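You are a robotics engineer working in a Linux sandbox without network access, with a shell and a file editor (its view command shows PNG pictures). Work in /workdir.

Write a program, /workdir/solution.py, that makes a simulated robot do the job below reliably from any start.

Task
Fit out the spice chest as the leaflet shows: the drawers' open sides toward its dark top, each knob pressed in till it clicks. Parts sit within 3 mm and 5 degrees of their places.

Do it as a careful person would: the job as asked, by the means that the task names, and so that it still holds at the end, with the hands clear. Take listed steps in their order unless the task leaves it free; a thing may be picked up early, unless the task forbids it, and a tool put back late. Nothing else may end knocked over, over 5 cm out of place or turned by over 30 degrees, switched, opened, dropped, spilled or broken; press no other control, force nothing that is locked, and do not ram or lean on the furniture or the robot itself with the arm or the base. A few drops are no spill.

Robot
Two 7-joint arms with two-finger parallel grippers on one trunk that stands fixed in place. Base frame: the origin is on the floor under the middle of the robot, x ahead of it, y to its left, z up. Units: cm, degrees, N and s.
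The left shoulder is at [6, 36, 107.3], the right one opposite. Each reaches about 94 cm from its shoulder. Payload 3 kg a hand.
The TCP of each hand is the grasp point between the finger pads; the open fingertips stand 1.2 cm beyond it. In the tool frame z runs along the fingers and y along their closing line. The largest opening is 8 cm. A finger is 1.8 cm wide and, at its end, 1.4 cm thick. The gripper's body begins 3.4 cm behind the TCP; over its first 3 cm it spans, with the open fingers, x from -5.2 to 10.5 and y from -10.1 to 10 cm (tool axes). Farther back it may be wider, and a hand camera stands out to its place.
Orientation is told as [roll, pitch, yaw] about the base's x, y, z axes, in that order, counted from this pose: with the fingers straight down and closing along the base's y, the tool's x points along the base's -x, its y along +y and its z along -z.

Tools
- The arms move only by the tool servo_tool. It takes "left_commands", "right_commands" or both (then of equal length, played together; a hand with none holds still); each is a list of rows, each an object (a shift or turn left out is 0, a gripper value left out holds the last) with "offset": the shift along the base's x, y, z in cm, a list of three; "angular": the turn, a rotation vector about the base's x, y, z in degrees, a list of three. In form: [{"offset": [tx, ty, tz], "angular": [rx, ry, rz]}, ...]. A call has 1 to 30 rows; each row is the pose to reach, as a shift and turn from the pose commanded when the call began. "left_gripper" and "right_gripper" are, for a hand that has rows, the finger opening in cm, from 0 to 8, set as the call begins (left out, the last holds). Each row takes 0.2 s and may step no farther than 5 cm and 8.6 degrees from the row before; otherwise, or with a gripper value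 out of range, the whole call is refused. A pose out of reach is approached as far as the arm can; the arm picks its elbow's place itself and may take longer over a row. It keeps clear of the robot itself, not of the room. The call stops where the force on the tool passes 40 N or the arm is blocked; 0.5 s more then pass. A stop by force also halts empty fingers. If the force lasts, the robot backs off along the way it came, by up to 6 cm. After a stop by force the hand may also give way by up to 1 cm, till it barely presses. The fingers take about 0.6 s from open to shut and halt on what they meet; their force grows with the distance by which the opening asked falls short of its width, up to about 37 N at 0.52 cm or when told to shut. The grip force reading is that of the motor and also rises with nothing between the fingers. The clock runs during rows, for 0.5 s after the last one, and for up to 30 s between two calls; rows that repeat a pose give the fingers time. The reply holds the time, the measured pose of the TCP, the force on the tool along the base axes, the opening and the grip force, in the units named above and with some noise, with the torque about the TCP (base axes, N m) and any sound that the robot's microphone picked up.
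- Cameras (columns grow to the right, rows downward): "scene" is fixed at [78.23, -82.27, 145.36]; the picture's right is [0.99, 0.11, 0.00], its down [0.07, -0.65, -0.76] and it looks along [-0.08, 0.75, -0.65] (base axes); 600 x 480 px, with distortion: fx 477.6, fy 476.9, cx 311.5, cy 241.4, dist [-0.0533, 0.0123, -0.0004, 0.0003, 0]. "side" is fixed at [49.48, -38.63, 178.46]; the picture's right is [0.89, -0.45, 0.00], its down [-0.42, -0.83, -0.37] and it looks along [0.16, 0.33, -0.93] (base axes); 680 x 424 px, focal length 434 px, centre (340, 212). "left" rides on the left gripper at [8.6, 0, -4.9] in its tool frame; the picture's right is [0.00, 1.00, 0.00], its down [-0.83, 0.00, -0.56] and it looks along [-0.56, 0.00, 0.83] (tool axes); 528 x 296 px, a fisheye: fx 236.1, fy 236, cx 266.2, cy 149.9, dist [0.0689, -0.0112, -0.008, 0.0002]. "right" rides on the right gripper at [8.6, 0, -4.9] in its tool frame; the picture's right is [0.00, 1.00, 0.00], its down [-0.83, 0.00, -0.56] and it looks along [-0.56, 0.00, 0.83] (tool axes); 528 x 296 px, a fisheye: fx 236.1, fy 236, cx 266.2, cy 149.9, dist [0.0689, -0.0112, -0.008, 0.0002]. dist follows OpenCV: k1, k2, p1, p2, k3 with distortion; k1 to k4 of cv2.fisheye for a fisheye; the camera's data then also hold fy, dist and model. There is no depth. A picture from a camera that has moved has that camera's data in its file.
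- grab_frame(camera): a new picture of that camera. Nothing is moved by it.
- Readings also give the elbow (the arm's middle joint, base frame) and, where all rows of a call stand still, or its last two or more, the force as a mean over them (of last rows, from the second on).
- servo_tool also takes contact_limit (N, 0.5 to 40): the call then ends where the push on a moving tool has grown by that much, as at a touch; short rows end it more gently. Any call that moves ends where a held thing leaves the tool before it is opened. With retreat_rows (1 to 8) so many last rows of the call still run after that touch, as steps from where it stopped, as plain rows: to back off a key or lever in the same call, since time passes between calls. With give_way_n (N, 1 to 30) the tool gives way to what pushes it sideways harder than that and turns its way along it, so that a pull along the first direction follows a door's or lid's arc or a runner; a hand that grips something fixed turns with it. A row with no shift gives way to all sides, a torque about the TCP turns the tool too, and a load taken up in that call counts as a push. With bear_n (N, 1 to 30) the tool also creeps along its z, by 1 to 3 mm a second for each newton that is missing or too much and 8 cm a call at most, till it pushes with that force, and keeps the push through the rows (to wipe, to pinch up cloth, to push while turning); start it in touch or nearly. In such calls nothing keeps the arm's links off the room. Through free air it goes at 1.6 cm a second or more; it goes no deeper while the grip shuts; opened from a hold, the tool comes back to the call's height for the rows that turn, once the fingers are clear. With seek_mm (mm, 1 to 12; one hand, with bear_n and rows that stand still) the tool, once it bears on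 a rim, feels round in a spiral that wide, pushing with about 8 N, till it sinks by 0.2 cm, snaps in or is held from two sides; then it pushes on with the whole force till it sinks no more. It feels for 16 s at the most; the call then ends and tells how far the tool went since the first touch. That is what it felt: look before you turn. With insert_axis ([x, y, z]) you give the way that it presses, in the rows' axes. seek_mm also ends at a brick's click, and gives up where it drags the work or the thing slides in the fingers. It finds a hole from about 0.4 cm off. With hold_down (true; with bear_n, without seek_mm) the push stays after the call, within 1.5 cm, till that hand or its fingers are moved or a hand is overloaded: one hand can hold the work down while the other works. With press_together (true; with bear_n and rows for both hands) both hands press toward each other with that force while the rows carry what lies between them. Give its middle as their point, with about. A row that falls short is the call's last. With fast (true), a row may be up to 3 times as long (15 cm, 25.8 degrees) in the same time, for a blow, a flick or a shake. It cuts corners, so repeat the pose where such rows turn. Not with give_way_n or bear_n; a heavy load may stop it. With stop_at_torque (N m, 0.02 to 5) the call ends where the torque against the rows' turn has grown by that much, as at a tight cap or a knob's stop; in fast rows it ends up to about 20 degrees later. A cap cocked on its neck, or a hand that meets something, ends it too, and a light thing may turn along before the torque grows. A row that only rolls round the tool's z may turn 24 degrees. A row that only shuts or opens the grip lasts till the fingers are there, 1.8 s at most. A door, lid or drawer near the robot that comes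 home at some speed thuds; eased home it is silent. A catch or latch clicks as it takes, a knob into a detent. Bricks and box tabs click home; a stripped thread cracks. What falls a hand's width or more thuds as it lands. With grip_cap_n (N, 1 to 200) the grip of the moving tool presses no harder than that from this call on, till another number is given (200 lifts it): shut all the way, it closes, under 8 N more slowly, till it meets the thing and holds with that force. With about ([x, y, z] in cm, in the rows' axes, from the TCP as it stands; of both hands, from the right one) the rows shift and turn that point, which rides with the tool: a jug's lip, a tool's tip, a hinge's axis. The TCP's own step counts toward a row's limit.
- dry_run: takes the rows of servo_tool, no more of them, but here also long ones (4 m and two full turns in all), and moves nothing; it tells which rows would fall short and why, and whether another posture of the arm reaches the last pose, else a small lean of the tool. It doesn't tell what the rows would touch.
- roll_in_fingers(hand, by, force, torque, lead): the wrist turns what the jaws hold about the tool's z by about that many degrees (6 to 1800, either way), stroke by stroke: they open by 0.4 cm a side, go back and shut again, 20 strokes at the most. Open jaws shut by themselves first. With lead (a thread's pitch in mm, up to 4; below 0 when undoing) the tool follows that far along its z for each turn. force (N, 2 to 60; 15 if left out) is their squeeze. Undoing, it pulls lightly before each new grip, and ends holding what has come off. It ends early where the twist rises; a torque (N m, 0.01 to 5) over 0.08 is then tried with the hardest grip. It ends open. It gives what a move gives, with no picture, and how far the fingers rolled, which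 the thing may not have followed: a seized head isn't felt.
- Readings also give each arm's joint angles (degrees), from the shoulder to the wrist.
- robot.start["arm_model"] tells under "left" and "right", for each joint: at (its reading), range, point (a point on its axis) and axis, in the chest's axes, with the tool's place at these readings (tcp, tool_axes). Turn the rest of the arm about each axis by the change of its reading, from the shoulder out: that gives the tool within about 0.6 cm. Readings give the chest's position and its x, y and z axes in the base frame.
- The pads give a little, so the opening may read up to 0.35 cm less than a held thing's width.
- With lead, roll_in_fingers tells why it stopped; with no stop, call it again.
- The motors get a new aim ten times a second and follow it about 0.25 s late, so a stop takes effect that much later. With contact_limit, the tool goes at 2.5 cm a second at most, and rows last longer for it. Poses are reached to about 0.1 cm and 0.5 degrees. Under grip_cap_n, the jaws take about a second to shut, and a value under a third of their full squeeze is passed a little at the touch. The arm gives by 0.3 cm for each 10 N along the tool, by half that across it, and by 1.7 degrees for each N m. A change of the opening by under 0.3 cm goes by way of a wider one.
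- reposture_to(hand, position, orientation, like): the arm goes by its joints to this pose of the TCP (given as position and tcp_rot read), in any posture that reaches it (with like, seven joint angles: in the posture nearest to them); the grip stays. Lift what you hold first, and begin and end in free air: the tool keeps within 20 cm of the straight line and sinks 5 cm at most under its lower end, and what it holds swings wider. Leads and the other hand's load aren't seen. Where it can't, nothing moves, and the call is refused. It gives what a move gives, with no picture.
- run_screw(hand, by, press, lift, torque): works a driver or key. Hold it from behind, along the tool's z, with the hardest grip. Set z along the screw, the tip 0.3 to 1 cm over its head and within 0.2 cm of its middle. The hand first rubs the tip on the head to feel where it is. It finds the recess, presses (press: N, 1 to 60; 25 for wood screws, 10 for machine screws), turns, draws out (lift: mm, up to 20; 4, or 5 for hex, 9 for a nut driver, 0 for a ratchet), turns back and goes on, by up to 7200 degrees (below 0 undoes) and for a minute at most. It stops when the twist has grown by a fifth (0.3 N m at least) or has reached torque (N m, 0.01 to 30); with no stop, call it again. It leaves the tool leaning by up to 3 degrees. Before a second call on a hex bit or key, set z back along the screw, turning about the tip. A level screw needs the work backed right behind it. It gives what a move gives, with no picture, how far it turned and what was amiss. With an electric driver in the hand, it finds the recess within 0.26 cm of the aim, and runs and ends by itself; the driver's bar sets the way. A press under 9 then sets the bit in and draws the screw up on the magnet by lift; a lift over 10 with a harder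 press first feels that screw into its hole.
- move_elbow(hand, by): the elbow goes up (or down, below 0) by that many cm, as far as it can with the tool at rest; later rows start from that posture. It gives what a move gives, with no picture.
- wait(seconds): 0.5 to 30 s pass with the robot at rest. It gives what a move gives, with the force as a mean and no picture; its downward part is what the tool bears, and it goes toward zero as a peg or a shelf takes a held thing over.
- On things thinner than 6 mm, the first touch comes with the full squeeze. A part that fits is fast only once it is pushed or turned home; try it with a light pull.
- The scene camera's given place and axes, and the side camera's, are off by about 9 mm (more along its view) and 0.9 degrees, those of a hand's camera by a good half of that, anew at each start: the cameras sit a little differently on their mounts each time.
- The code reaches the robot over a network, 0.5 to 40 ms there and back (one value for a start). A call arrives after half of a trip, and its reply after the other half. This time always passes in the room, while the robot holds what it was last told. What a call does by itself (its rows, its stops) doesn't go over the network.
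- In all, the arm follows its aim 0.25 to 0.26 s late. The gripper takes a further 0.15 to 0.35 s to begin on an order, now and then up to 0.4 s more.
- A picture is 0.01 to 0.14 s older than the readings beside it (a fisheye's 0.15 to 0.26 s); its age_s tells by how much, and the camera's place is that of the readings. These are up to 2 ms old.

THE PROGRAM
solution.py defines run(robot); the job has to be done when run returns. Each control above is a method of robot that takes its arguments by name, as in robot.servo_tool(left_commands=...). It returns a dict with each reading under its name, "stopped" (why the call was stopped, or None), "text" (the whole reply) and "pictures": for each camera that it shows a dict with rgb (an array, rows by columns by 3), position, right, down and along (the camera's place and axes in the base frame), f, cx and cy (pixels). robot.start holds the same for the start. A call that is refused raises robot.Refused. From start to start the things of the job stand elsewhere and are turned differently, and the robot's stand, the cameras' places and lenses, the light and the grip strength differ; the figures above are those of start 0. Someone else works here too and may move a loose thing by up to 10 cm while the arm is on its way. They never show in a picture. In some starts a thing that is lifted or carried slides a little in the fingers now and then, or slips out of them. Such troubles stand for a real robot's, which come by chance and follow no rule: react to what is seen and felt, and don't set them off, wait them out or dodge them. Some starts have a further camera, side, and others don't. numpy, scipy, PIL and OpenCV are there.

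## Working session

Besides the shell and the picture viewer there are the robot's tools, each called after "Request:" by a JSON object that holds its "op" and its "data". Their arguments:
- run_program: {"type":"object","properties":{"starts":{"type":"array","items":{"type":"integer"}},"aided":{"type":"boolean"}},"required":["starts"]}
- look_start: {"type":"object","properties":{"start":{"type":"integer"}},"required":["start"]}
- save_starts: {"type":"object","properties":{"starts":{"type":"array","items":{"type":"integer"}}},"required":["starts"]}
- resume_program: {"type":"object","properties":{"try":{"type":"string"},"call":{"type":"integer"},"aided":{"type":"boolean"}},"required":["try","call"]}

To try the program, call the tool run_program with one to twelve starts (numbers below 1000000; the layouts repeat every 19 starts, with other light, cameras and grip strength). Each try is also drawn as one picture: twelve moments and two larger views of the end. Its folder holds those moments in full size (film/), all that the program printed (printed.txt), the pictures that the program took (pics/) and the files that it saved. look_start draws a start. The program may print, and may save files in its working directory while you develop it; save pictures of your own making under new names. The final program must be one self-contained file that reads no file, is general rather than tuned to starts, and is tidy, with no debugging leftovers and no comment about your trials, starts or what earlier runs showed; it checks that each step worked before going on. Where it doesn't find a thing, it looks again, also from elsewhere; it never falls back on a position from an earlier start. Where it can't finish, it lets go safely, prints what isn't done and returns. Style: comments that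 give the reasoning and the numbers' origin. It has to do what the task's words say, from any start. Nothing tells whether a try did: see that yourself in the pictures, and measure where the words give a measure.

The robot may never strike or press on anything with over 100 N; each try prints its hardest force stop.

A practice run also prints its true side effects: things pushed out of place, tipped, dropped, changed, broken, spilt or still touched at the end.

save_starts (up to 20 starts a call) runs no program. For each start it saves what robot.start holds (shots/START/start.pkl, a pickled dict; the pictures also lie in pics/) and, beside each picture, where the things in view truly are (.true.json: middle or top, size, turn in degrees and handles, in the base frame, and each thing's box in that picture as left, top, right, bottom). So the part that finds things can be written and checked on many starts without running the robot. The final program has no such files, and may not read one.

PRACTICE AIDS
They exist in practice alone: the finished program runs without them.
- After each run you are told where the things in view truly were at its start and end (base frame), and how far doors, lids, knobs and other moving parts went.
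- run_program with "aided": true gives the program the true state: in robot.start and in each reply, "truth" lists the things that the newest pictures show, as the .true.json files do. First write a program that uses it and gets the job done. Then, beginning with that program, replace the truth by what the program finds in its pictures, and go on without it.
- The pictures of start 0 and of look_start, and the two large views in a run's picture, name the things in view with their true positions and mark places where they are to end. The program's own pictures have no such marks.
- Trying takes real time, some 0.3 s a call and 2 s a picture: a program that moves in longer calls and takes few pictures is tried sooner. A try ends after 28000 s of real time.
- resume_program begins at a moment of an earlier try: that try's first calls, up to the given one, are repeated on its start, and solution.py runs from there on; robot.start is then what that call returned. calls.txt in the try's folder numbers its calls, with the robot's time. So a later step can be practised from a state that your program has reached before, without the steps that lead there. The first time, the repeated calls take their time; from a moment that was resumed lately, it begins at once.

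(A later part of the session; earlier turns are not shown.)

```bash
cd /workdir && cat src/27_room.py src/50_arm.py src/60_grips.py
```

```text
# ---------------------------------------------------------------------------------------------
# Room and reach.  A solid is a box in the base frame: its three axes, its middle and its half sides.
# ---------------------------------------------------------------------------------------------
def solids(boxes, frames):
    """Boxes (..., B, 2, 3) given in frames (..., 4, 4), as solids (..., B, 5, 3)."""
    axes = np.swapaxes(frames[..., :3, :3], -1, -2)
    middles = boxes.mean(axis=-2) @ axes + frames[..., None, :3, 3]
    result = np.empty(middles.shape[:-1] + (5, 3), np.float32)
    result[..., :3, :], result[..., 3, :] = axes[..., None, :, :], middles
    result[..., 4, :] = (boxes[..., 1, :] - boxes[..., 0, :]) / 2
    return result


def solids_of(things):
    return np.concatenate([solids(thing.shape.boxes, thing.pose) for thing in things] + [np.empty((0, 5, 3), np.float32)])


def grown(shapes, margin):
    result = shapes.copy()
    result[..., 4, :] += margin
    return result


def gaps(groups, others, enough=3.0):
    """For each group of solids (N, B, 5, 3), the least gap to any of the others (M, 5, 3), by
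    separating axes; negative where they overlap.  Gaps over `enough` are not worked out."""
    result = np.full(len(groups), enough)
    spans = [(np.abs(shapes[..., :3, :]) * shapes[..., 4, :, None]).sum(axis=-2) for shapes in (groups, others)]
    near = np.ones(groups.shape[:2] + (len(others),), bool)
    for k in range(3):
        near &= np.abs(groups[:, :, None, 3, k] - others[:, 3, k]) < spans[0][:, :, None, k] + spans[1][:, k] + enough
    group, member, other = np.nonzero(near)
    first, second = groups[group, member], others[other]
    turn = first[:, :3] @ second[:, :3].transpose(0, 2, 1)
    size, a, b = np.abs(turn), first[:, 4], second[:, 4]
    way = np.einsum('nij,nj->ni', first[:, :3], second[:, 3] - first[:, 3])
    gap = np.maximum((np.abs(way) - a - np.einsum('nij,nj->ni', size, b)).max(axis=1),
                     (np.abs(np.einsum('ni,nij->nj', way, turn)) - b - np.einsum('ni,nij->nj', a, size)).max(axis=1))
    for i, j in itertools.product(range(3), repeat=2):
        (i1, i2), (j1, j2) = ((i + 1) % 3, (i + 2) % 3), ((j + 1) % 3, (j + 2) % 3)
        apart = (np.abs(way[:, i2] * turn[:, i1, j] - way[:, i1] * turn[:, i2, j]) - a[:, i1] * size[:, i2, j]
                 - a[:, i2] * size[:, i1, j] - b[:, j1] * size[:, i, j2] - b[:, j2] * size[:, i, j1])
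        sine = np.hypot(turn[:, i1, j], turn[:, i2, j])
        gap = np.maximum(gap, np.where(sine > 0.05, apart / (sine + 1e-9), -np.inf))
    np.minimum.at(result, group, gap)
    return result


# The bench, the wall on its left, and the leaflet that leans at its back.
ROOM = solids(np.array([box(52, 130, -130, 70, TABLE - 20, TABLE), box(45, 130, 60, 70, TABLE, 200),
                        box(100, 130, -130, 70, TABLE, 102)]), np.eye(4))
SHOULDER = {'left': np.array([6, 36, 107.3]), 'right': np.array([6, -36, 107.3])}
# The wrist lies 20.7 behind the TCP and 8.8 off the tool's axis, toward the shoulder, and the arm
# stretches until it is 70 from the shoulder.
WRIST_BACK, WRIST_OFF, STRETCH = 20.7, 8.8, 69.7
ROLL_MIDDLE, ROLL_RANGE = {'left': -45, 'right': 45}, 152  # the last joint's, counted from the wrist's side


def posture(side, tools):
    """For tool poses: the wrist's place, the last joint's turn from its middle, and the tool's lean."""
    axis = tools[..., :3, 2]
    back = tools[..., :3, 3] - WRIST_BACK * axis
    inward = SHOULDER[side] - back - [0, 0, 10]  # the forearm bends down onto the tool, not up
    inward = unit(inward - (inward * axis).sum(axis=-1, keepdims=True) * axis)
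    roll = np.degrees(np.arctan2((inward * tools[..., :3, 1]).sum(axis=-1), (inward * tools[..., :3, 0]).sum(axis=-1)))
    return back + WRIST_OFF * inward, wrapped(roll - ROLL_MIDDLE[side]), np.degrees(np.arccos(np.clip(-axis[..., 2], -1, 1)))


def stretch(side, tools):
    return np.linalg.norm(posture(side, tools)[0] - SHOULDER[side], axis=-1)


def strain(side, tools, most_lean=55):
    """What tool poses cost: leaning, and nearness to the arm's limits.  Infinite beyond them."""
    wrist, roll, lean = posture(side, tools)
    length = np.linalg.norm(wrist - SHOULDER[side], axis=-1)
    cost = (lean / 25) ** 2 + ramp(length, STRETCH - 2, STRETCH) + ramp(np.abs(roll), ROLL_RANGE - 40, ROLL_RANGE)
    return np.where((length > STRETCH) | (length < 35) | (np.abs(roll) > ROLL_RANGE) | (lean > most_lean), np.inf, cost)


def arm_solids(side, tools, opening):
    """Hand, wrist and forearm at tool poses (N, 4, 4), with the margins that they have to keep."""
    hand = grown(solids(hand_boxes(opening), tools), np.where(FINGERS, 0.05, 0.4)[:, None])
    frames = np.tile(np.eye(4), (len(tools), 1, 1))
    frames[:, :3, 3] = wrist = posture(side, tools)[0]
    # The elbow stands out above the line to the shoulder, the more the less the arm is stretched.
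    rise = np.sqrt(np.maximum(37 ** 2 - ((wrist - SHOULDER[side]) ** 2).sum(axis=1) / 4, 0))
    frames[:, :3, 0] = unit((SHOULDER[side] - wrist) / 2 + np.outer(rise, [0, 0, 1]))
    frames[:, :3, 1] = unit(np.cross([0, 0, 1], frames[:, :3, 0]))
    frames[:, :3, 2] = np.cross(frames[:, :3, 0], frames[:, :3, 1])
    return np.concatenate([hand, solids(box(-6, 38, -8, 8, -6.5, 6.5)[None], frames)], axis=1)


# ---------------------------------------------------------------------------------------------
# Arms
# ---------------------------------------------------------------------------------------------
DOWNWARD = pose(turn=(0, 180, 0))  # the tool at roll, pitch and yaw 0
ROW_SHIFT, ROW_TURN = 4.6, 8.0  # a little under what servo_tool allows for one row
GIVE = 0.03  # of the arm along the tool, in cm for each N
UP = np.array([0, 0, 1.0])


class Mishap(Exception):
    """A step did not go as planned.  The thing that it names has to be looked for again."""

    def __init__(self, message, thing=None):
        super().__init__(message)
        self.thing = thing


def tool_pose(position, yaw, lean=(0, 0)):
    """Fingers down, turned by `yaw`, then leant by a rotation vector about the base's x and y."""
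    return pose(position, (*lean, 0)) @ pose(turn=(0, 0, yaw)) @ DOWNWARD


def tool_angles(side, tool):
    """The lean and yaw of tool_pose(), with the yaw unwound to the turn that this arm would make."""
    up = -tool[:3, 2]
    lean = unit(np.array([-up[1], up[0]])) * np.degrees(np.arccos(np.clip(up[2], -1, 1)))
    yaw = yaw_of(pose(turn=(*-lean, 0)) @ tool @ DOWNWARD)
    outward = tool[:3, 3] - SHOULDER[side]
    middle = np.degrees(np.arctan2(outward[1], outward[0])) + ROLL_MIDDLE[side] + posture(side, tool)[1]
    return np.r_[lean, middle + wrapped(yaw - middle)]


def backed_off(tool, distance):
    """The tool drawn off a thing between its fingers, as steeply upward as they allow."""
    return shifted(tool, distance * unit(UP - tool[2, 1] * tool[:3, 1]))


class Hand:
    """One arm: its last readings, the pose that it was last told, and what it holds."""

    def __init__(self, robot, side):
        self.robot, self.side, self.camera, self.other = robot, side, Camera(), None
        self.held, self.hold, self.width = None, None, 0.0  # a thing, its pose in the tool frame, its width there
        self.read(robot.start)
        self.aim = self.tool.copy()

    def read(self, reply):
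        self.reply = reply
        self.tool = np.eye(4)
        self.tool[:3, :3] = Rotation.from_euler('xyz', reply[self.side + '_tcp_rot'], degrees=True).as_matrix()
        self.tool[:3, 3] = reply[self.side + '_position']
        self.tool = self.tool @ DOWNWARD
        self.force = np.array(reply[self.side + '_force'], float)
        self.opening = reply[self.side + '_opening']
        if self.held:
            if self.opening < self.width - 0.35 or 'left the tool' in reply['text']:
                thing, self.held, self.aim = self.held, None, self.tool.copy()
                raise Mishap('it slipped out of the fingers', thing)
            self.held.pose = self.tool @ self.hold

    def play(self, poses, opening=None, **options):
        """Send poses as rows.  Returns why the arm stopped early, or None."""
        for start in range(0, len(poses), 30):
            part = poses[start:start + 30]
            options[self.side + '_commands'] = [
                {'offset': (row[:3, 3] - self.aim[:3, 3]).tolist(), 'angular': turn_between(self.aim, row).tolist()}
                for row in part]
            if opening is not None:
                options[self.side + '_gripper'] = float(opening)
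            self.read(self.robot.servo_tool(**options))
            # After a stop, a push or a pose out of reach, the robot counts from where it is.
            astray = self.reply['stopped'] or 'bear_n' in options or 'out of reach' in self.reply['text']
            self.aim = (self.tool if astray else part[-1]).copy()
            if self.reply['stopped']:
                return self.reply['stopped']
            if astray and start + 30 < len(poses):
                return self.move(poses[-1], **{key: value for key, value in options.items() if 'commands' not in key})
        return None

    def route(self, stops, pace=1.0):
        """Rows from the present aim through the stops, easing in and out of each leg."""
        rows, here = [], self.aim
        for stop in stops:
            first, last = (np.r_[frame[:3, 3], tool_angles(self.side, frame)] for frame in (here, stop))
            change = last - first
            turn = np.linalg.norm(change[3:5]) + abs(change[5])
            count = int(np.ceil(max(np.linalg.norm(change[:3]) / ROW_SHIFT, turn / ROW_TURN, 1e-3) / pace))
            shares = [1] if count == 1 else (np.arange(count + 1) + 0.5).clip(0, count) / count
            for share in shares:
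                state = first + share * change
                rows.append(tool_pose(state[:3], state[5], state[3:5]))
            here = stop
        return rows

    def move(self, *stops, pace=1.0, **options):
        return self.play(self.route(stops, pace), **options)

    def settle(self, target, within=0.05):
        """The joints stick a little; aim off by what is still missing until the tool is there."""
        self.move(target, pace=0.4)
        for _ in range(2):
            shift, turn = target[:3, 3] - self.tool[:3, 3], turn_between(self.tool, target)
            if np.linalg.norm(shift[:2]) < within and np.linalg.norm(turn) < 6 * within or np.linalg.norm(shift) > 0.5:
                break
            aim = shifted(self.aim, shift)
            aim[:3, :3] = pose(turn=turn)[:3, :3] @ aim[:3, :3]
            self.move(aim)

    def creep(self, depth, force):
        """Straight down until a touch.  A stop acts 0.25 s late, so the rows are only 1 mm long."""
        steps = np.linspace(0, depth, min(30, int(np.ceil(depth / 0.1))) + 1)[1:]
        return self.play([shifted(self.aim, -step * UP) for step in steps], contact_limit=force)

    def set_opening(self, opening):
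        return self.play([self.aim], opening=opening)

    def look(self):
        """A picture, once the arm has come to rest: it is up to 0.26 s older than its readings."""
        self.read(self.robot.wait(seconds=0.5))
        picture = self.robot.grab_frame(camera=self.side)['pictures'][self.side]
        return View(picture, self.camera, (self.tool, self.opening), (self.other.tool, self.other.opening))

    def solids(self, tools=None, opening=None):
        """The arm and what it holds, where it is or at other poses."""
        tools = self.tool[None] if tools is None else np.array(tools)
        parts = [arm_solids(self.side, tools, max(self.opening, opening or 0))]
        if self.held:
            parts.append(solids(np.array([[self.held.shape.low, self.held.shape.high]]), tools @ self.hold))
        return np.concatenate(parts, axis=1)


# ---------------------------------------------------------------------------------------------
# Choosing grips and viewpoints
# ---------------------------------------------------------------------------------------------
TILTS = np.radians(np.arange(-60, 61, 7.5))
PAD = np.array([[x, 0, z] for x in (-0.6, 0, 0.6) for z in (-0.4, 0, 0.4, 0.8)])  # points well within a finger pad


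def frame_of(origin, closing, ahead):
    result = np.eye(4)
    result[:3, :3], result[:3, 3] = np.array([np.cross(closing, ahead), closing, ahead]).T, origin
    return result


def fan(origin, closing, inward, tilts=TILTS):
    """Tool poses at one point, tilted about the closing line, and both ways round."""
    return [frame_of(origin, way * closing, np.cos(tilt) * inward + np.sin(tilt) * np.cross(closing, inward))
            for tilt in tilts for way in (-1, 1)]


def board_grips(thing):
    """Across any side that fits between the fingers, from any of the four faces in between."""
    axes, tools, widths, costs = np.eye(3), [], [], []
    for closing, outer, along in itertools.permutations(range(3)):
        if thing.half[closing] > 3.65:
            continue
        furthest = max(0.0, thing.half[along] - 0.9)
        for side, shift, depth in itertools.product((-1, 1), np.unique(np.linspace(-furthest, furthest, 7)),
                                                    (-0.75, -0.55, -0.2, 0.2, 0.6, 1.0)):
            origin = thing.centre + side * (thing.half[outer] - depth) * axes[outer] + shift * axes[along]
            poses = fan(origin, axes[closing], -side * axes[outer])
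            tools += poses
            widths += [2 * thing.half[closing]] * len(poses)
            # Best is the middle, across the thickness, with the pads just all on the wood.
            costs += [0.2 * abs(shift) + 0.8 * abs(depth - 0.6) + 1.5 * (closing != 1)] * len(poses)
    tools, widths, costs = np.array(tools), np.array(widths), np.array(costs)
    touching = len(PAD)
    for side in (-1, 1):
        pads = PAD + np.multiply.outer(side * (widths / 2 - 0.25), axes[1])[:, None]
        pads = pads @ tools[:, :3, :3].transpose(0, 2, 1) + tools[:, None, :3, 3]
        on_wood = depth_in(thing.shape.boxes, pads.reshape(-1, 3)).max(axis=1) > 0
        touching = np.minimum(touching, on_wood.reshape(-1, len(PAD)).sum(axis=1))
    body = solids(HAND[~FINGERS], tools)
    keep = (touching >= 3) & (gaps(body, solids_of([thing]), 0.6) > 0.4)
    return tools[keep], widths[keep], (costs + 0.06 * (len(PAD) - touching))[keep]


def knob_grips(thing):
    """Across the head, which may lie a little beyond the middle of the pads."""
    tools, costs = [], []
    for angle in np.radians(np.arange(0, 180, 15)):
        for tool in fan((0, 0, HEAD), np.array([np.cos(angle), np.sin(angle), 0]), -UP):
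            for short in (0.15, 0.45, 0.75):
                tools.append(tool @ pose((0, 0, -short)))
                costs.append(2 * short ** 2)
    return np.array(tools), np.full(len(tools), 2 * HEAD_RADIUS), np.array(costs)


def case_grips(thing):
    """Across a wall, clear of its grooves and of the feet; across the top and its wall together."""
    tools, widths, costs = [], [], []
    for normal, inner, outer in (((1, 0, 0), 7.6, 8.8), ((-1, 0, 0), 7.6, 8.8), ((0, -1, 0), 7.7, 8.9), ((0, 1, 0), 7.7, 9.83)):
        for shift in (-4.2, 0, 4.2):
            origin = np.multiply(normal, (inner + outer) / 2) + shift * np.cross(UP, normal) + (RIM - 0.8) * UP
            poses = fan(origin, np.array(normal, float), -UP, TILTS[5:-5])
            tools += poses
            widths += [outer - inner] * len(poses)
            costs += [0.05 * abs(shift)] * len(poses)
    return np.array(tools), np.array(widths), np.array(costs)


@functools.cache
def grips_of(kind):
    """The ways to hold a kind of thing: tool poses in its frame, its width there, and their costs."""
    return {'knob': knob_grips, 'case': case_grips}.get(kind, board_grips)(Thing(kind, np.eye(4)))


def opening_for(width):
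    return np.minimum(8.0, width + 1.5)


def crowding(side, tools, widths, obstacles):
    """What nearness to other things costs a hand that is about to shut, or has just opened."""
    arms = arm_solids(side, tools, opening_for(widths))
    gap = gaps(arms, obstacles, 0.8)
    return np.where((gap < 0) | (gaps(arms, ROOM, 0.1) < 0), np.inf, 2 * (1 - gap / 0.8) ** 2)


Plan = collections.namedtuple('Plan', 'cost hand thing grip width goal')


class Holds:
    """The grips by which a hand can take a thing where it is, or the one in which it has it."""

    def __init__(self, hand, thing, obstacles):
        self.hand, self.thing, self.obstacles = hand, thing, obstacles
        if hand.held is thing:
            self.grips, self.widths, self.costs = inverse(hand.hold)[None], np.array([hand.width]), np.zeros(1)
            return
        grips, widths, costs = grips_of(thing.kind)
        costs = costs + strain(hand.side, thing.pose @ grips)
        open_ = np.isfinite(costs)
        near = obstacles[np.linalg.norm(obstacles[:, 3] - thing.middle, axis=1) < 45]
        costs[open_] += crowding(hand.side, thing.pose @ grips[open_], widths[open_], near)
        keep = np.isfinite(costs)
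        self.grips, self.widths, self.costs = grips[keep], widths[keep], costs[keep]

    def best(self, goals, extra=0.0, spare=0.0, most_lean=55):
        """The cheapest grip that also brings the thing to one of the goals, or at least to `spare`
        above it.  `extra` is each goal's own cost."""
        tools = shifted(np.array(goals)[:, None] @ self.grips, spare * UP)
        costs = (self.costs + strain(self.hand.side, tools, most_lean) + np.reshape(extra, (-1, 1))).ravel()
        tools, order, best = tools.reshape(-1, 4, 4), np.argsort(costs), None
        for start in range(0, min(3000, np.isfinite(costs).sum()), 150):
            batch = order[start:start + 150]
            if best and costs[batch[0]] >= best.cost:
                break
            total = costs[batch] + crowding(self.hand.side, tools[batch], self.widths[batch % len(self.grips)], self.obstacles)
            if total.min() < (best.cost if best else np.inf):
                goal, grip = divmod(batch[total.argmin()], len(self.grips))
                best = Plan(total.min(), self.hand, self.thing, self.grips[grip], self.widths[grip], goals[goal])
        return best


def cheapest(plans):
    return min(filter(None, plans), key=lambda plan: plan.cost, default=None)


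def view_table():
    """Places for a hand camera round a target at the origin, and tool poses that aim it there."""
    mount = frame_of((8.6, 0, -4.9), unit(np.array([-0.83, 0, -0.56])), unit(np.array([-0.56, 0, 0.83])))
    eyes, tools = [], []
    for azimuth, zenith, distance in itertools.product(range(0, 360, 20), (12, 30, 44, 56), (19, 24, 30)):
        sight = level_pose(0, 0, 0, azimuth) @ pose(turn=(0, zenith, 0)) @ pose((0, 0, distance)) @ DOWNWARD
        eyes.append(sight[:3, 3])
        tools.append([sight @ pose(turn=(0, 0, roll)) @ inverse(mount) for roll in range(0, 360, 30)])
    return np.array(eyes), np.array(tools)


EYES, VIEW_TOOLS = view_table()


def viewpoint(hand, target, merits, obstacles):
    """The cost and tool pose of this hand's best view of a target, given a merit for each of EYES."""
    tools = shifted(VIEW_TOOLS, target)
    way = np.linalg.norm(tools[..., :3, 3] - hand.tool[:3, 3], axis=-1)
    way += 0.1 * np.abs(posture(hand.side, tools)[1] - posture(hand.side, hand.tool)[1])
    costs = (0.08 * strain(hand.side, tools, 50) + 0.004 * way - merits[:, None]).ravel()
    tools, order = tools.reshape(-1, 4, 4), np.argsort(costs)
    for start in range(0, np.isfinite(costs).sum(), 100):
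        batch = order[start:start + 100]
        clear = batch[gaps(hand.solids(tools[batch], 8.0), np.concatenate([obstacles, ROOM])) > 2.5]
        if len(clear):
            return costs[clear[0]], tools[clear[0]]
    return np.inf, None
```

```bash
cd /workdir && cat src/30_vision.py src/40_find.py
```

```text
# ---------------------------------------------------------------------------------------------
# Measuring: a shape's edges are laid over the hand cameras' pictures and drawn onto the edges
# found there.
# ---------------------------------------------------------------------------------------------
MOUNT_ERROR = np.array([0.5, 0.5, 0.5, 0.6, 0.6, 0.6])  # as stated for the hand cameras
SHAKE = np.array([0.02, 0.02, 0.02, 0.03, 0.03, 0.03])  # of one picture against its readings
PIXEL_NOISE = 1.0  # neighbouring points of an edge err together, so each counts for little


class Camera:
    """What is learnt about a hand camera: how far it sits from its stated place, and the colour
    that the bench has in its pictures."""

    def __init__(self):
        self.mount, self.bench = np.zeros(6), np.zeros(3, np.float32)


class View:
    """One picture of a hand camera.  `own` and `other` are both hands' tool poses and openings."""

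    def __init__(self, picture, camera, own, other):
        self.image = cv2.GaussianBlur(np.ascontiguousarray(picture['rgb']), (0, 0), 0.5)
        self.stated = np.eye(4)
        axes = np.array([picture['right'], picture['down'], picture['along']]).T
        self.stated[:3, :3] = Rotation.from_matrix(axes).as_matrix()
        self.stated[:3, 3] = picture['position']
        self.focal = np.array([picture['f'], picture['fy']])
        self.centre = np.array([picture['cx'], picture['cy']])
        self.lens = np.r_[np.array(picture['dist'])[::-1], 1.0]
        self.camera, self.shake, self.slack = camera, np.zeros(6), SHAKE
        margin = [[-0.3, 0, -0.3], [0.3, 0, 0.3]]
        self.tool, self.fingers = own[0], hand_boxes(own[1])[FINGERS] + margin
        self.other_tool, self.other_hand = other[0], hand_boxes(other[1]) + margin
        self.update()

    def update(self):
        error = self.camera.mount + self.shake
        self.pose = self.stated @ pose(error[:3], error[3:])
        self.eye = self.pose[:3, 3]

    def pixels_of_local(self, points):
        off_axis = np.hypot(points[..., 0], points[..., 1]) + 1e-9
        angle = np.minimum(np.arctan2(off_axis, points[..., 2]), 1.5)
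        scale = angle * np.polyval(self.lens, angle ** 2) / off_axis
        return points[..., :2] * scale[..., None] * self.focal + self.centre

    def pixels(self, points):
        return self.pixels_of_local(to_local(self.pose, points))

    def covers(self, points, pixels):
        """Which points lie in the picture's round field and are not hidden by a hand."""
        height, width = self.image.shape[:2]
        inside = ((pixels > 4) & (pixels < [width - 5, height - 5])).all(axis=1)
        inside &= np.linalg.norm(pixels - self.centre, axis=1) < 0.49 * width
        low = np.flatnonzero(inside & (pixels[:, 1] > 0.6 * height))
        inside[low] = ~behind(self.fingers, to_local(self.tool, self.eye), to_local(self.tool, points[low]))
        toward = self.other_tool[:3, 3] - self.eye
        if toward @ toward < 45 ** 2:
            near = np.flatnonzero(inside & (unit(points - self.eye) @ unit(toward) > 0.75))
            inside[near] = ~behind(self.other_hand, to_local(self.other_tool, self.eye),
                                   to_local(self.other_tool, points[near]))
        return inside

    def hidden(self, points, things):
        """Which points one of the things hides."""
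        result = np.zeros(len(points), bool)
        rays = unit(points - self.eye)
        for thing in things:
            toward = thing.middle - self.eye
            near = np.flatnonzero(toward @ toward - (rays @ toward) ** 2 < thing.radius ** 2)
            if len(near):
                result[near] |= behind(thing.shape.boxes, to_local(thing.pose, self.eye),
                                       to_local(thing.pose, points[near]))
        return result

    def colours(self, pixels):
        return cv2.remap(self.image, pixels.astype(np.float32), None, cv2.INTER_LINEAR).astype(np.float32)

    def tints(self, pixels):
        """Log colours against the bench's, which takes out exposure and colour cast."""
        return np.log(self.colours(pixels) + 4) - self.camera.bench


class Trace:
    """The edge points of one thing that one view should show."""

    def __init__(self, view, thing, scene):
        self.view, self.thing = view, thing
        points, tangents = thing.shape.edges(to_local(thing.pose, view.eye))
        world = to_world(thing.pose, points)
        pixels = view.pixels(world)
        shows = view.covers(world, pixels)
        shows[shows] = ~view.hidden(world[shows], [other for other in scene if other is not thing])
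        points, pixels = points[shows], pixels[shows]
        along = (view.pixels(to_world(thing.pose, points + 0.01 * tangents[shows])) - pixels) / 0.01
        normals = unit(along)[:, ::-1] * [1, -1]
        # Two parallel edges under 2.5 pixels apart blur into one, which lies at neither.
        clear = np.ones(len(points), bool)
        if len(points):
            first, second = cKDTree(pixels).query_pairs(5, output_type='ndarray').T
            gap = np.abs(((pixels[first] - pixels[second]) * normals[first]).sum(axis=1))
            merged = (np.abs((normals[first] * normals[second]).sum(axis=1)) > 0.95) & (gap > 0.9) & (gap < 2.5)
            clear[first[merged]] = clear[second[merged]] = False
        self.points, self.normals = points[clear], normals[clear]
        self.target = self.weight = None

    def linearise(self, frame):
        """The points' pixels, and how they move across their edges with the camera, and with the
        thing as it moves along and about the axes of `frame`."""
        view, world = self.view, to_world(self.thing.pose, self.points)
        local = to_local(view.pose, world)
        pixels = view.pixels_of_local(local)
        slope = np.stack([((view.pixels_of_local(local + step) - pixels) * self.normals).sum(axis=1) / 1e-3
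                          for step in np.eye(3) * 1e-3], axis=1)
        own = slope @ view.pose[:3, :3].T @ frame[:3, :3]
        by_thing = np.hstack([own, np.radians(np.cross(to_local(frame, world), own))])
        by_camera = -np.hstack([slope, np.radians(np.cross(local, slope))])
        return pixels, by_thing, by_camera

    def contrast(self, pixels, reach):
        """Relative contrast across each edge, every half pixel from -reach to reach."""
        steps = np.arange(-reach - 0.5, reach + 0.6, 0.5)
        line = pixels[:, None] + steps[:, None] * self.normals[:, None]
        along = self.normals[:, None, ::-1] * [1, -1]
        colours = sum(self.view.colours(line + k * along) for k in (-1, 0, 1)) / 3
        change = colours[:, 2:] - colours[:, :-2]
        # A change of hue counts double: shadows and grain change only the brightness.
        shade = unit(colours[:, 1:-1] + 5)
        bright = (change * shade).sum(axis=2)
        hue = np.maximum((change ** 2).sum(axis=2) - bright ** 2, 0)
        return steps[1:-1], np.sqrt(bright ** 2 + 4 * hue) / (colours[:, 1:-1].mean(axis=2) + 25)

    def snap(self, spread):
        """Pick, for each point, the best edge of the picture within about `spread` pixels."""
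        pixels = self.view.pixels(to_world(self.thing.pose, self.points))
        steps, contrast = self.contrast(pixels, np.ceil(2 * spread + 1))
        middle = contrast[:, 1:-1]
        peak = (middle >= contrast[:, :-2]) & (middle > contrast[:, 2:])
        merit = peak * np.minimum(middle, 0.35) * np.exp(-0.5 * (steps[1:-1] / spread) ** 2)
        rows, best = np.arange(len(pixels)), merit.argmax(axis=1)
        before, at, after = (contrast[rows, best + k] for k in range(3))
        found = merit.max(axis=1) > 0
        self.offset = found * (steps[best + 1] + 0.25 * (before - after) / np.minimum(before - 2 * at + after, -1e-6))
        self.weight = found * np.clip((at - 0.05) / 0.15, 0, 1)  # grain and noise stay under 0.05
        self.target = (pixels * self.normals).sum(axis=1) + self.offset


def traces_of(things, views, scene):
    traces = [Trace(view, thing, scene) for thing in things for view in views]
    return [trace for trace in traces if len(trace.points) >= 6]


class Freedom:
    """How far a fit may move a thing: standard errors along and about the axes of a frame."""

    def __init__(self, thing, frame, spread):
        self.thing, self.spread = thing, np.maximum(spread, 1e-3)
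        self.anchor, self.local = frame.copy(), inverse(thing.pose) @ frame

    @property
    def frame(self):
        return self.thing.pose @ self.local

    def moved(self):
        change = inverse(self.anchor) @ self.frame
        return np.r_[change[:3, 3], turn_between(np.eye(4), change)]

    def move(self, step):
        self.thing.pose = self.frame @ pose(step[:3], step[3:]) @ inverse(self.local)


def sliding(thing, shift=3.0, turn=20.0):
    return Freedom(thing, pose(thing.middle), [shift, shift, 0, 0, 0, turn])


def tumbling(thing, shift=1.0, turn=10.0):
    return Freedom(thing, pose(thing.middle), [shift] * 3 + [turn] * 3)


def adjust(traces, freedoms, tolerance, calibrate):
    """Robust least squares on the snapped traces.  With `calibrate`, the cameras' mounts are
    fitted as well."""
    views = list({trace.view for trace in traces})
    cameras = list({view.camera for view in views}) if calibrate else []
    freedom_of = {freedom.thing: freedom for freedom in freedoms}
    columns = {item: 6 * k + np.arange(6) for k, item in enumerate(list(freedom_of) + views + cameras)}
    sigma = np.concatenate([freedom.spread for freedom in freedoms] + [view.slack for view in views]
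                           + [MOUNT_ERROR] * len(cameras))
    for _ in range(3):
        state = np.concatenate([freedom.moved() for freedom in freedoms] + [view.shake for view in views]
                               + [camera.mount for camera in cameras])
        normal, pull = np.diag(sigma ** -2.0), -state / sigma ** 2
        for trace in traces:
            pixels, by_thing, by_camera = trace.linearise(freedom_of[trace.thing].frame)
            miss = trace.target - (pixels * trace.normals).sum(axis=1)
            weight = trace.weight / (1 + (miss / tolerance) ** 2) / PIXEL_NOISE ** 2
            index, slopes = [columns[trace.thing], columns[trace.view]], [by_thing, by_camera]
            if calibrate:
                index, slopes = index + [columns[trace.view.camera]], slopes + [by_camera]
            index, slopes = np.concatenate(index), np.hstack(slopes)
            normal[np.ix_(index, index)] += slopes.T @ (slopes * weight[:, None])
            pull[index] += slopes.T @ (miss * weight)
        step = np.linalg.solve(normal, pull)
        for freedom in freedoms:
            freedom.move(step[columns[freedom.thing]])
        for camera in cameras:
            camera.mount += step[columns[camera]]
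        for view in views:
            view.shake += step[columns[view]]
            view.update()


def fit(freedoms, views, scene, spreads=(3, 2, 1.2, 1.0), calibrate=False):
    """Draw things onto the edges found within ever fewer pixels."""
    for spread in spreads:
        traces = traces_of([freedom.thing for freedom in freedoms], views, scene)
        for trace in traces:
            trace.snap(spread)
        if traces:
            adjust(traces, freedoms, 0.4 * spread, calibrate)


def support(thing, views, scene):
    """The share of the thing's expected edge points that the views show, and their number."""
    traces = traces_of([thing], views, scene)
    for trace in traces:
        trace.snap(1.2)
    count = sum(len(trace.points) for trace in traces)
    found = sum((trace.weight * (np.abs(trace.offset) < 0.9)).sum() for trace in traces)
    return found / max(count, 1), count


def align(freedom, views, scene, spans, steps=6):
    """Try shifts and turns of up to `spans`, and keep the one that puts most edge points on
    contrast.  Unlike fit(), this is not caught by a neighbouring edge."""
    axes = np.flatnonzero(spans)
    spans = np.array(spans)[axes]
    trials = np.array(list(itertools.product(np.linspace(-1, 1, 2 * steps + 1), repeat=len(axes))), np.float32)
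    nearness = 1 - 0.06 * np.linalg.norm(trials, axis=1)  # of two equal matches, take the nearer
    trials, score = trials * spans.astype(np.float32), np.full(len(trials), 1e-3)
    for trace in traces_of([freedom.thing], views, scene):
        keep = slice(None, None, 1 + len(trace.points) // 150)
        trace.points, trace.normals = trace.points[keep], trace.normals[keep]
        pixels, by_thing, _ = trace.linearise(freedom.frame)
        slopes = by_thing[:, axes].astype(np.float32)
        offsets, contrast = trace.contrast(pixels, int(min(40, (np.abs(slopes) @ spans).max() + 2)))
        grid = np.median(np.abs(slopes * spans / steps).max(axis=1))  # pixels from one trial to the next
        contrast = ndimage.gaussian_filter1d(np.clip(contrast - 0.04, 0, 0.3), max(1.0, 0.8 * grid), axis=1)
        index = np.clip(np.rint(2 * (slopes @ trials.T - offsets[0])).astype(np.int32), 0, len(offsets) - 1)
        score += np.take_along_axis(contrast, index, axis=1).sum(axis=0)
    step = np.zeros(6)
    step[axes] = trials[(score * nearness).argmax()]
    freedom.move(step)


# ---------------------------------------------------------------------------------------------
# Finding things
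# ---------------------------------------------------------------------------------------------
BENCH = np.array([[52.0, -58.0], [100.0, 58.0]])  # the part of the bench within the arms' reach
CELL = 0.2  # of the level slices; about two pixels of a camera 25 cm away


def woodiness(tint):
    """The bench is blue; red over blue is at least 0.5 higher on every wood of the kit."""
    return ramp(tint[..., 0] - tint[..., 2], 0.12, 0.35)


def redness(tint):
    """Red over green is about 0.48 on the drawer fronts and 0.26 on the pale wood."""
    return woodiness(tint) * ramp(tint[..., 0] - tint[..., 1], 0.3, 0.42)


def darkness(tint):
    """The knobs and the case's top are the only wood that is darker than the bench."""
    return woodiness(tint) * ramp(-tint.mean(axis=-1), -0.15, 0.15)


def learn_bench(views):
    """Most of the bench is bare, so its colour is that of the bluer half of what is seen on it."""
    grid = np.array([[x, y, TABLE] for x in range(56, 94) for y in range(-54, 54)], float)
    for camera in {view.camera for view in views}:
        colours = []
        for view in views:
            if view.camera is camera:
                pixels = view.pixels(grid)
                colours.append(np.log(view.colours(pixels[None])[0] + 4)[view.covers(grid, pixels)])
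        colours = np.vstack(colours)
        warmth = colours[:, 0] - colours[:, 2]
        camera.bench = np.median(colours[warmth < np.median(warmth)], axis=0)


class Slice:
    """The views laid over each other in a level plane.  Only what lies in that plane agrees."""

    def __init__(self, views, region, height):
        self.low, self.height = region[0], height
        axes = [np.arange(low, high, CELL) for low, high in region.T]
        self.grid = np.dstack(np.meshgrid(*axes, [height], indexing='ij')).astype(np.float32)
        shape = self.grid.shape[:2]
        total, self.wood, self.dark = np.full(shape, 0.05), np.zeros(shape), np.zeros(shape)
        self.edges = np.zeros(shape, np.complex64)  # strength, and twice the direction of the normal
        for view in views:
            start, end = (np.clip((view.eye[:2] + side * 36 - self.low) // CELL, 0, shape).astype(int) for side in (-1, 1))
            if (end - start).min() < 3:
                continue
            window = np.s_[start[0]:end[0], start[1]:end[1]]
            points = self.grid[window]
            pixels = view.pixels(points)
            weight = view.covers(points.reshape(-1, 3), pixels.reshape(-1, 2)).reshape(points.shape[:2])
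            weight = weight / (1 + (np.linalg.norm(points - view.eye, axis=2) / 32) ** 6)
            tint = view.tints(pixels)
            shade = tint.mean(axis=2, keepdims=True)
            channels = np.dstack([shade, 1.5 * (tint - shade)])
            slope = cv2.Sobel(channels, -1, 0, 1, scale=0.25) + 1j * cv2.Sobel(channels, -1, 1, 0, scale=0.25)
            doubled = (slope ** 2).sum(axis=2)
            size = np.abs(doubled) + 1e-9
            self.edges[window] += weight * ramp(np.sqrt(size), 0.05, 0.25) * doubled / size
            self.wood[window] += weight * woodiness(tint)
            self.dark[window] += weight * darkness(tint)
            total[window] += weight
        self.edges, self.wood, self.dark = self.edges / total, self.wood / total, self.dark / total
        self.seen = total

    def inside(self, things, margin):
        """The cells over or within those of the things that reach up to this plane."""
        mask = np.zeros(self.wood.shape, np.uint8)
        for thing in things:
            if thing.corners[:, 2].max() > self.height - 0.5:
                cells = np.rint((thing.corners[:, :2] - self.low) / CELL).astype(np.int32)
                cv2.fillConvexPoly(mask, cv2.convexHull(cells[:, ::-1].copy()), 1)
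        size = 2 * int(margin / CELL) + 1
        return cv2.dilate(mask, np.ones((size, size), np.uint8)) > 0

    def rectangles(self, half, known, count, stride=1, edge_weight=1.0):
        """The best places for a wooden rectangle with these half sides, as level poses."""
        taken = self.inside(known, 0.3)
        pad = int((np.hypot(*half) + 1.5) / CELL)
        edges, wood = np.pad(self.edges * ~taken, pad), np.pad(self.wood, pad)
        free = (self.wood > 0.75) & ~taken & (self.seen > 0.3)
        cells = np.argwhere(free[::stride, ::stride]) * stride
        if not len(cells):
            return []
        index = (cells + pad) @ [wood.shape[1], 1]
        along = np.linspace(-0.85, 0.85, 8)
        normals = np.repeat([[1, 0], [-1, 0], [0, 1], [0, -1]], len(along), axis=0)
        outline = (normals + np.abs(normals[:, ::-1]) * np.tile(along, 4)[:, None]) * half
        share = np.sqrt(np.abs(normals[:, ::-1]) @ half)  # long sides count for more, but not for all
        share /= share.sum()
        step = min(7.5, np.degrees(1.5 * stride * CELL / max(half)))
        best, best_yaw = np.full(len(cells), -1.0), np.zeros(len(cells))
        for yaw in np.arange(0, 180, step):
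            turn = level_pose(0, 0, 0, yaw)[:2, :2]

            def sample(field, points):
                return field.ravel()[index[:, None] + np.rint(points @ turn.T / CELL).astype(int) @ [wood.shape[1], 1]]

            directions = (normals @ turn.T @ [1, 1j]) ** 2
            score = edge_weight * (sample(edges, outline) @ (share * directions.conj())).real
            score += (sample(wood, outline - normals * np.minimum(half, 0.5)) - 0.6 * sample(wood, outline + 0.6 * normals)) @ share
            better = score > best
            best[better], best_yaw[better] = score[better], yaw
        found = []
        while len(found) < count and best.max() > 0:
            top = best.argmax()
            found.append(level_pose(*self.grid[tuple(cells[top])], best_yaw[top]))
            best[np.linalg.norm(cells - cells[top], axis=1) * CELL < max(2.0, min(half))] = -1
        return found


def views_of(place, views, within=42):
    return [view for view in views if np.linalg.norm(view.eye - place) < within]


def around(place, distance):
    return np.clip([place[:2] - distance, place[:2] + distance], BENCH[0] - 2, BENCH[1] + 2)


def paint(thing, views, scene):
    """The share of the thing's faces that have the right colour in the views."""
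    good = count = 0
    for view in views:
        points, darker = thing.shape.faces(to_local(thing.pose, view.eye))
        points = to_world(thing.pose, points)
        pixels = view.pixels(points)
        shows = view.covers(points, pixels)
        shows[shows] = ~view.hidden(points[shows], [other for other in scene if other is not thing])
        if shows.any():
            tint = view.tints(pixels[None, shows])[0]
            if thing.kind == 'knob':
                match = darkness(tint)
            elif 'drawer' in thing.kind:  # inside a drawer the pale wood looks reddish too
                match = np.where(darker[shows], redness(tint), woodiness(tint) - 0.5 * redness(tint))
            else:
                match = woodiness(tint)
            good, count = good + match.sum(), count + shows.sum()
    return good / max(count, 1)


def rating(thing, views, scene):
    """How well the views bear out a thing, from 0 to 1.  Few points prove little."""
    share, count = support(thing, views, scene)
    return share * count / (count + 8) * paint(thing, views, scene)


# Ratings under which a thing is not believed.  The pale boards' edges show poorly against each other.
BELIEVED = {'case': 0.45, 'lower shelf': 0.4, 'upper shelf': 0.4, 'divider': 0.38, 'small drawer': 0.5,
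            'wide drawer': 0.5, 'knob': 0.5, 'rest': 0.45, 'rack': 0.55}


def set_mounts(views, cameras, mounts):
    for camera, mount in zip(cameras, mounts):
        camera.mount[:] = mount
    for view in views:
        view.shake[:] = 0
        view.update()


def calibrate(case, views):
    """First correction of the cameras' mounts, which may be off by more than a wall's thickness:
    the case is lined up in each picture by itself, then the mounts are set so that these agree."""
    guess, traces = case.pose, []
    for view in views:
        align(sliding(case), [view], [], (1.8, 1.8, 0, 0, 0, 4), steps=8)
        fit([sliding(case)], [view], [], (2,))
        for trace in traces_of([case], [view], []):
            trace.snap(1.5)
            traces.append(trace)
        case.pose = guess
    for tolerance in (8, 4, 2):
        adjust(traces, [sliding(case)], tolerance, True)
    fit([sliding(case)], views, [], calibrate=True)


def find_case(views):
    """The case is found first, as it is large enough to show before the cameras are corrected.
    Of its four ways round, the right one has by far the most support."""
    cameras = list({view.camera for view in views})
    for rim in Slice(views, BENCH, TABLE + RIM).rectangles(np.array([9.0, 9.0]), [], 3, stride=2, edge_weight=0.3):
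        near, trials = views_of(rim[:3, 3], views), []
        for quarter in range(4):
            case = Thing('case', rim @ level_pose(0, 0, -RIM, 90 * quarter))
            set_mounts(views, cameras, np.zeros((len(cameras), 6)))
            calibrate(case, near)
            trials.append((support(case, near, [])[0], case, [camera.mount.copy() for camera in cameras]))
        share, case, mounts = max(trials, key=lambda trial: trial[0])
        set_mounts(views, cameras, mounts)
        if share > 0.6:
            return case
    return None


def level_guesses(kind, views, region, ground, known, count, upright):
    """Poses in which a boxy thing might rest on level ground: lists of the ways round that fill
    the same space."""
    thing = Thing(kind, np.eye(4))
    for turn in ((0, 0, 0),) if upright else ((0, 0, 0), (90, 0, 0), (0, 90, 0)):
        half = np.abs(pose(turn=turn)[:3, :3] @ thing.half)
        plane = Slice(views, region, ground + 2 * half[2])
        for top in plane.rectangles(half[:2], [] if kind == 'rest' else known, count + 4):
            frame = top @ pose((0, 0, -half[2]), turn) @ pose(-thing.centre)
            yield [frame] + ([frame @ thing.half_turn(0)] if 'drawer' in kind and not upright else [])


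def knob_guesses(views, region, ground, known, count):
    """Poses in which a knob might stand, or lie on its head and its collar, on level ground."""
    for height in (HEAD, HEAD_RADIUS):
        plane = Slice(views, region, ground + height)
        blob = cv2.GaussianBlur(plane.dark, (0, 0), 0.4 / CELL) - 0.7 * cv2.GaussianBlur(plane.dark, (0, 0), 1.6 / CELL)
        blob *= ~plane.inside(known, 0.5) & (plane.seen > 0.3)
        peaks = np.argwhere((blob == ndimage.maximum_filter(blob, 9)) & (blob > 0.1))
        for cell in sorted(map(tuple, peaks), key=lambda cell: -blob[cell])[:count + 6]:
            tips = [(0, 0)] if height == HEAD else [(76, yaw) for yaw in range(0, 360, 30)]
            yield [level_pose(*plane.grid[cell], yaw) @ pose(turn=(0, tip, 0)) @ pose((0, 0, -HEAD)) for tip, yaw in tips]


def best_of(kind, guesses, views, known, count):
    """Fit each guess, and keep the best rated that are believable and do not overlap."""
    rated = []
    for frames in guesses:
        things = [Thing(kind, frame) for frame in frames]
        near = views_of(things[0].middle, views)
        thing = max(things, key=lambda thing: paint(thing, near, known)) if len(things) > 1 else things[0]
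        fit([sliding(thing, 0.7)], near, known, (2, 1.2, 1.0))
        rated.append((rating(thing, near, known), thing))
    found = []
    for merit, thing in sorted(rated, key=lambda pair: -pair[0]):
        if merit > BELIEVED[kind] and len(found) < count and not overlaps(thing, found + known):
            found.append(thing)
    return found


def overlaps(thing, others):
    """Whether a thing would be in the same place as another.  Boards do stand in the rest."""
    others = [other for other in others if 'rest' not in (thing.kind, other.kind) or other.kind == 'case']
    return bool(others) and gaps(solids_of([thing])[None], solids_of(others)).min() < -0.45


def face_sign(thing, side, view, scene):
    """Log odds, from one view, that this face of a drawer is open, or that of a shelf grooved.
    Strips across the face are compared in the middle and at the ends."""
    square = side * unit(to_local(thing.pose, view.eye) - thing.centre)[1]
    drawer, length = 'drawer' in thing.kind, thing.half[0]
    across = [0.27 - length, 1 - length, 0, length - 1, length - 0.27] if drawer else [-0.9, -0.2, 0, 0.2, 0.9]
    heights = np.arange(3, 5.3, 0.4) if drawer else np.arange(0.5, DEPTH)
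    points = to_world(thing.pose, [[x, side * thing.half[1], z] for z in heights for x in across])
    pixels = view.pixels(points)
    shows = view.covers(points, pixels) & ~view.hidden(points, [other for other in scene if other is not thing])
    tint = view.tints(pixels.reshape(-1, 5, 2))[shows.reshape(-1, 5).all(axis=1)]
    if square < 0.3 or len(tint) < 3:
        return 0.0
    shade = tint.mean(axis=2)
    if drawer:
        # Inside is darker and warmer than the walls' ends: by 0.55 and more where it is seen
        # squarely, against under 0.3 on the closed face.
        look = tint[..., 0] - tint[..., 2] - 0.5 * shade
        return np.clip((np.median(look[:, 1:4]) - np.median(look[:, [0, 4]]) - 0.3) / 0.07, -3 * ramp(square, 0.35, 0.65), 3)
    # A groove differs in brightness from its flanks by 0.2 and more, plain wood by under 0.03.
    flanks = shade[:, [0, 4]]
    stripe = np.abs(shade[:, 1:4] - flanks.mean(axis=1, keepdims=True)).max(axis=1) - np.ptp(flanks, axis=1) / 2
    return np.clip((np.median(stripe) - 0.07) / 0.025, -3, 3)


def read_faces(thing, views, scene):
    thing.signs += [sum(face_sign(thing, side, view, scene) for view in views_of(thing.middle, views))
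                    for side in (-1, 1)]
```

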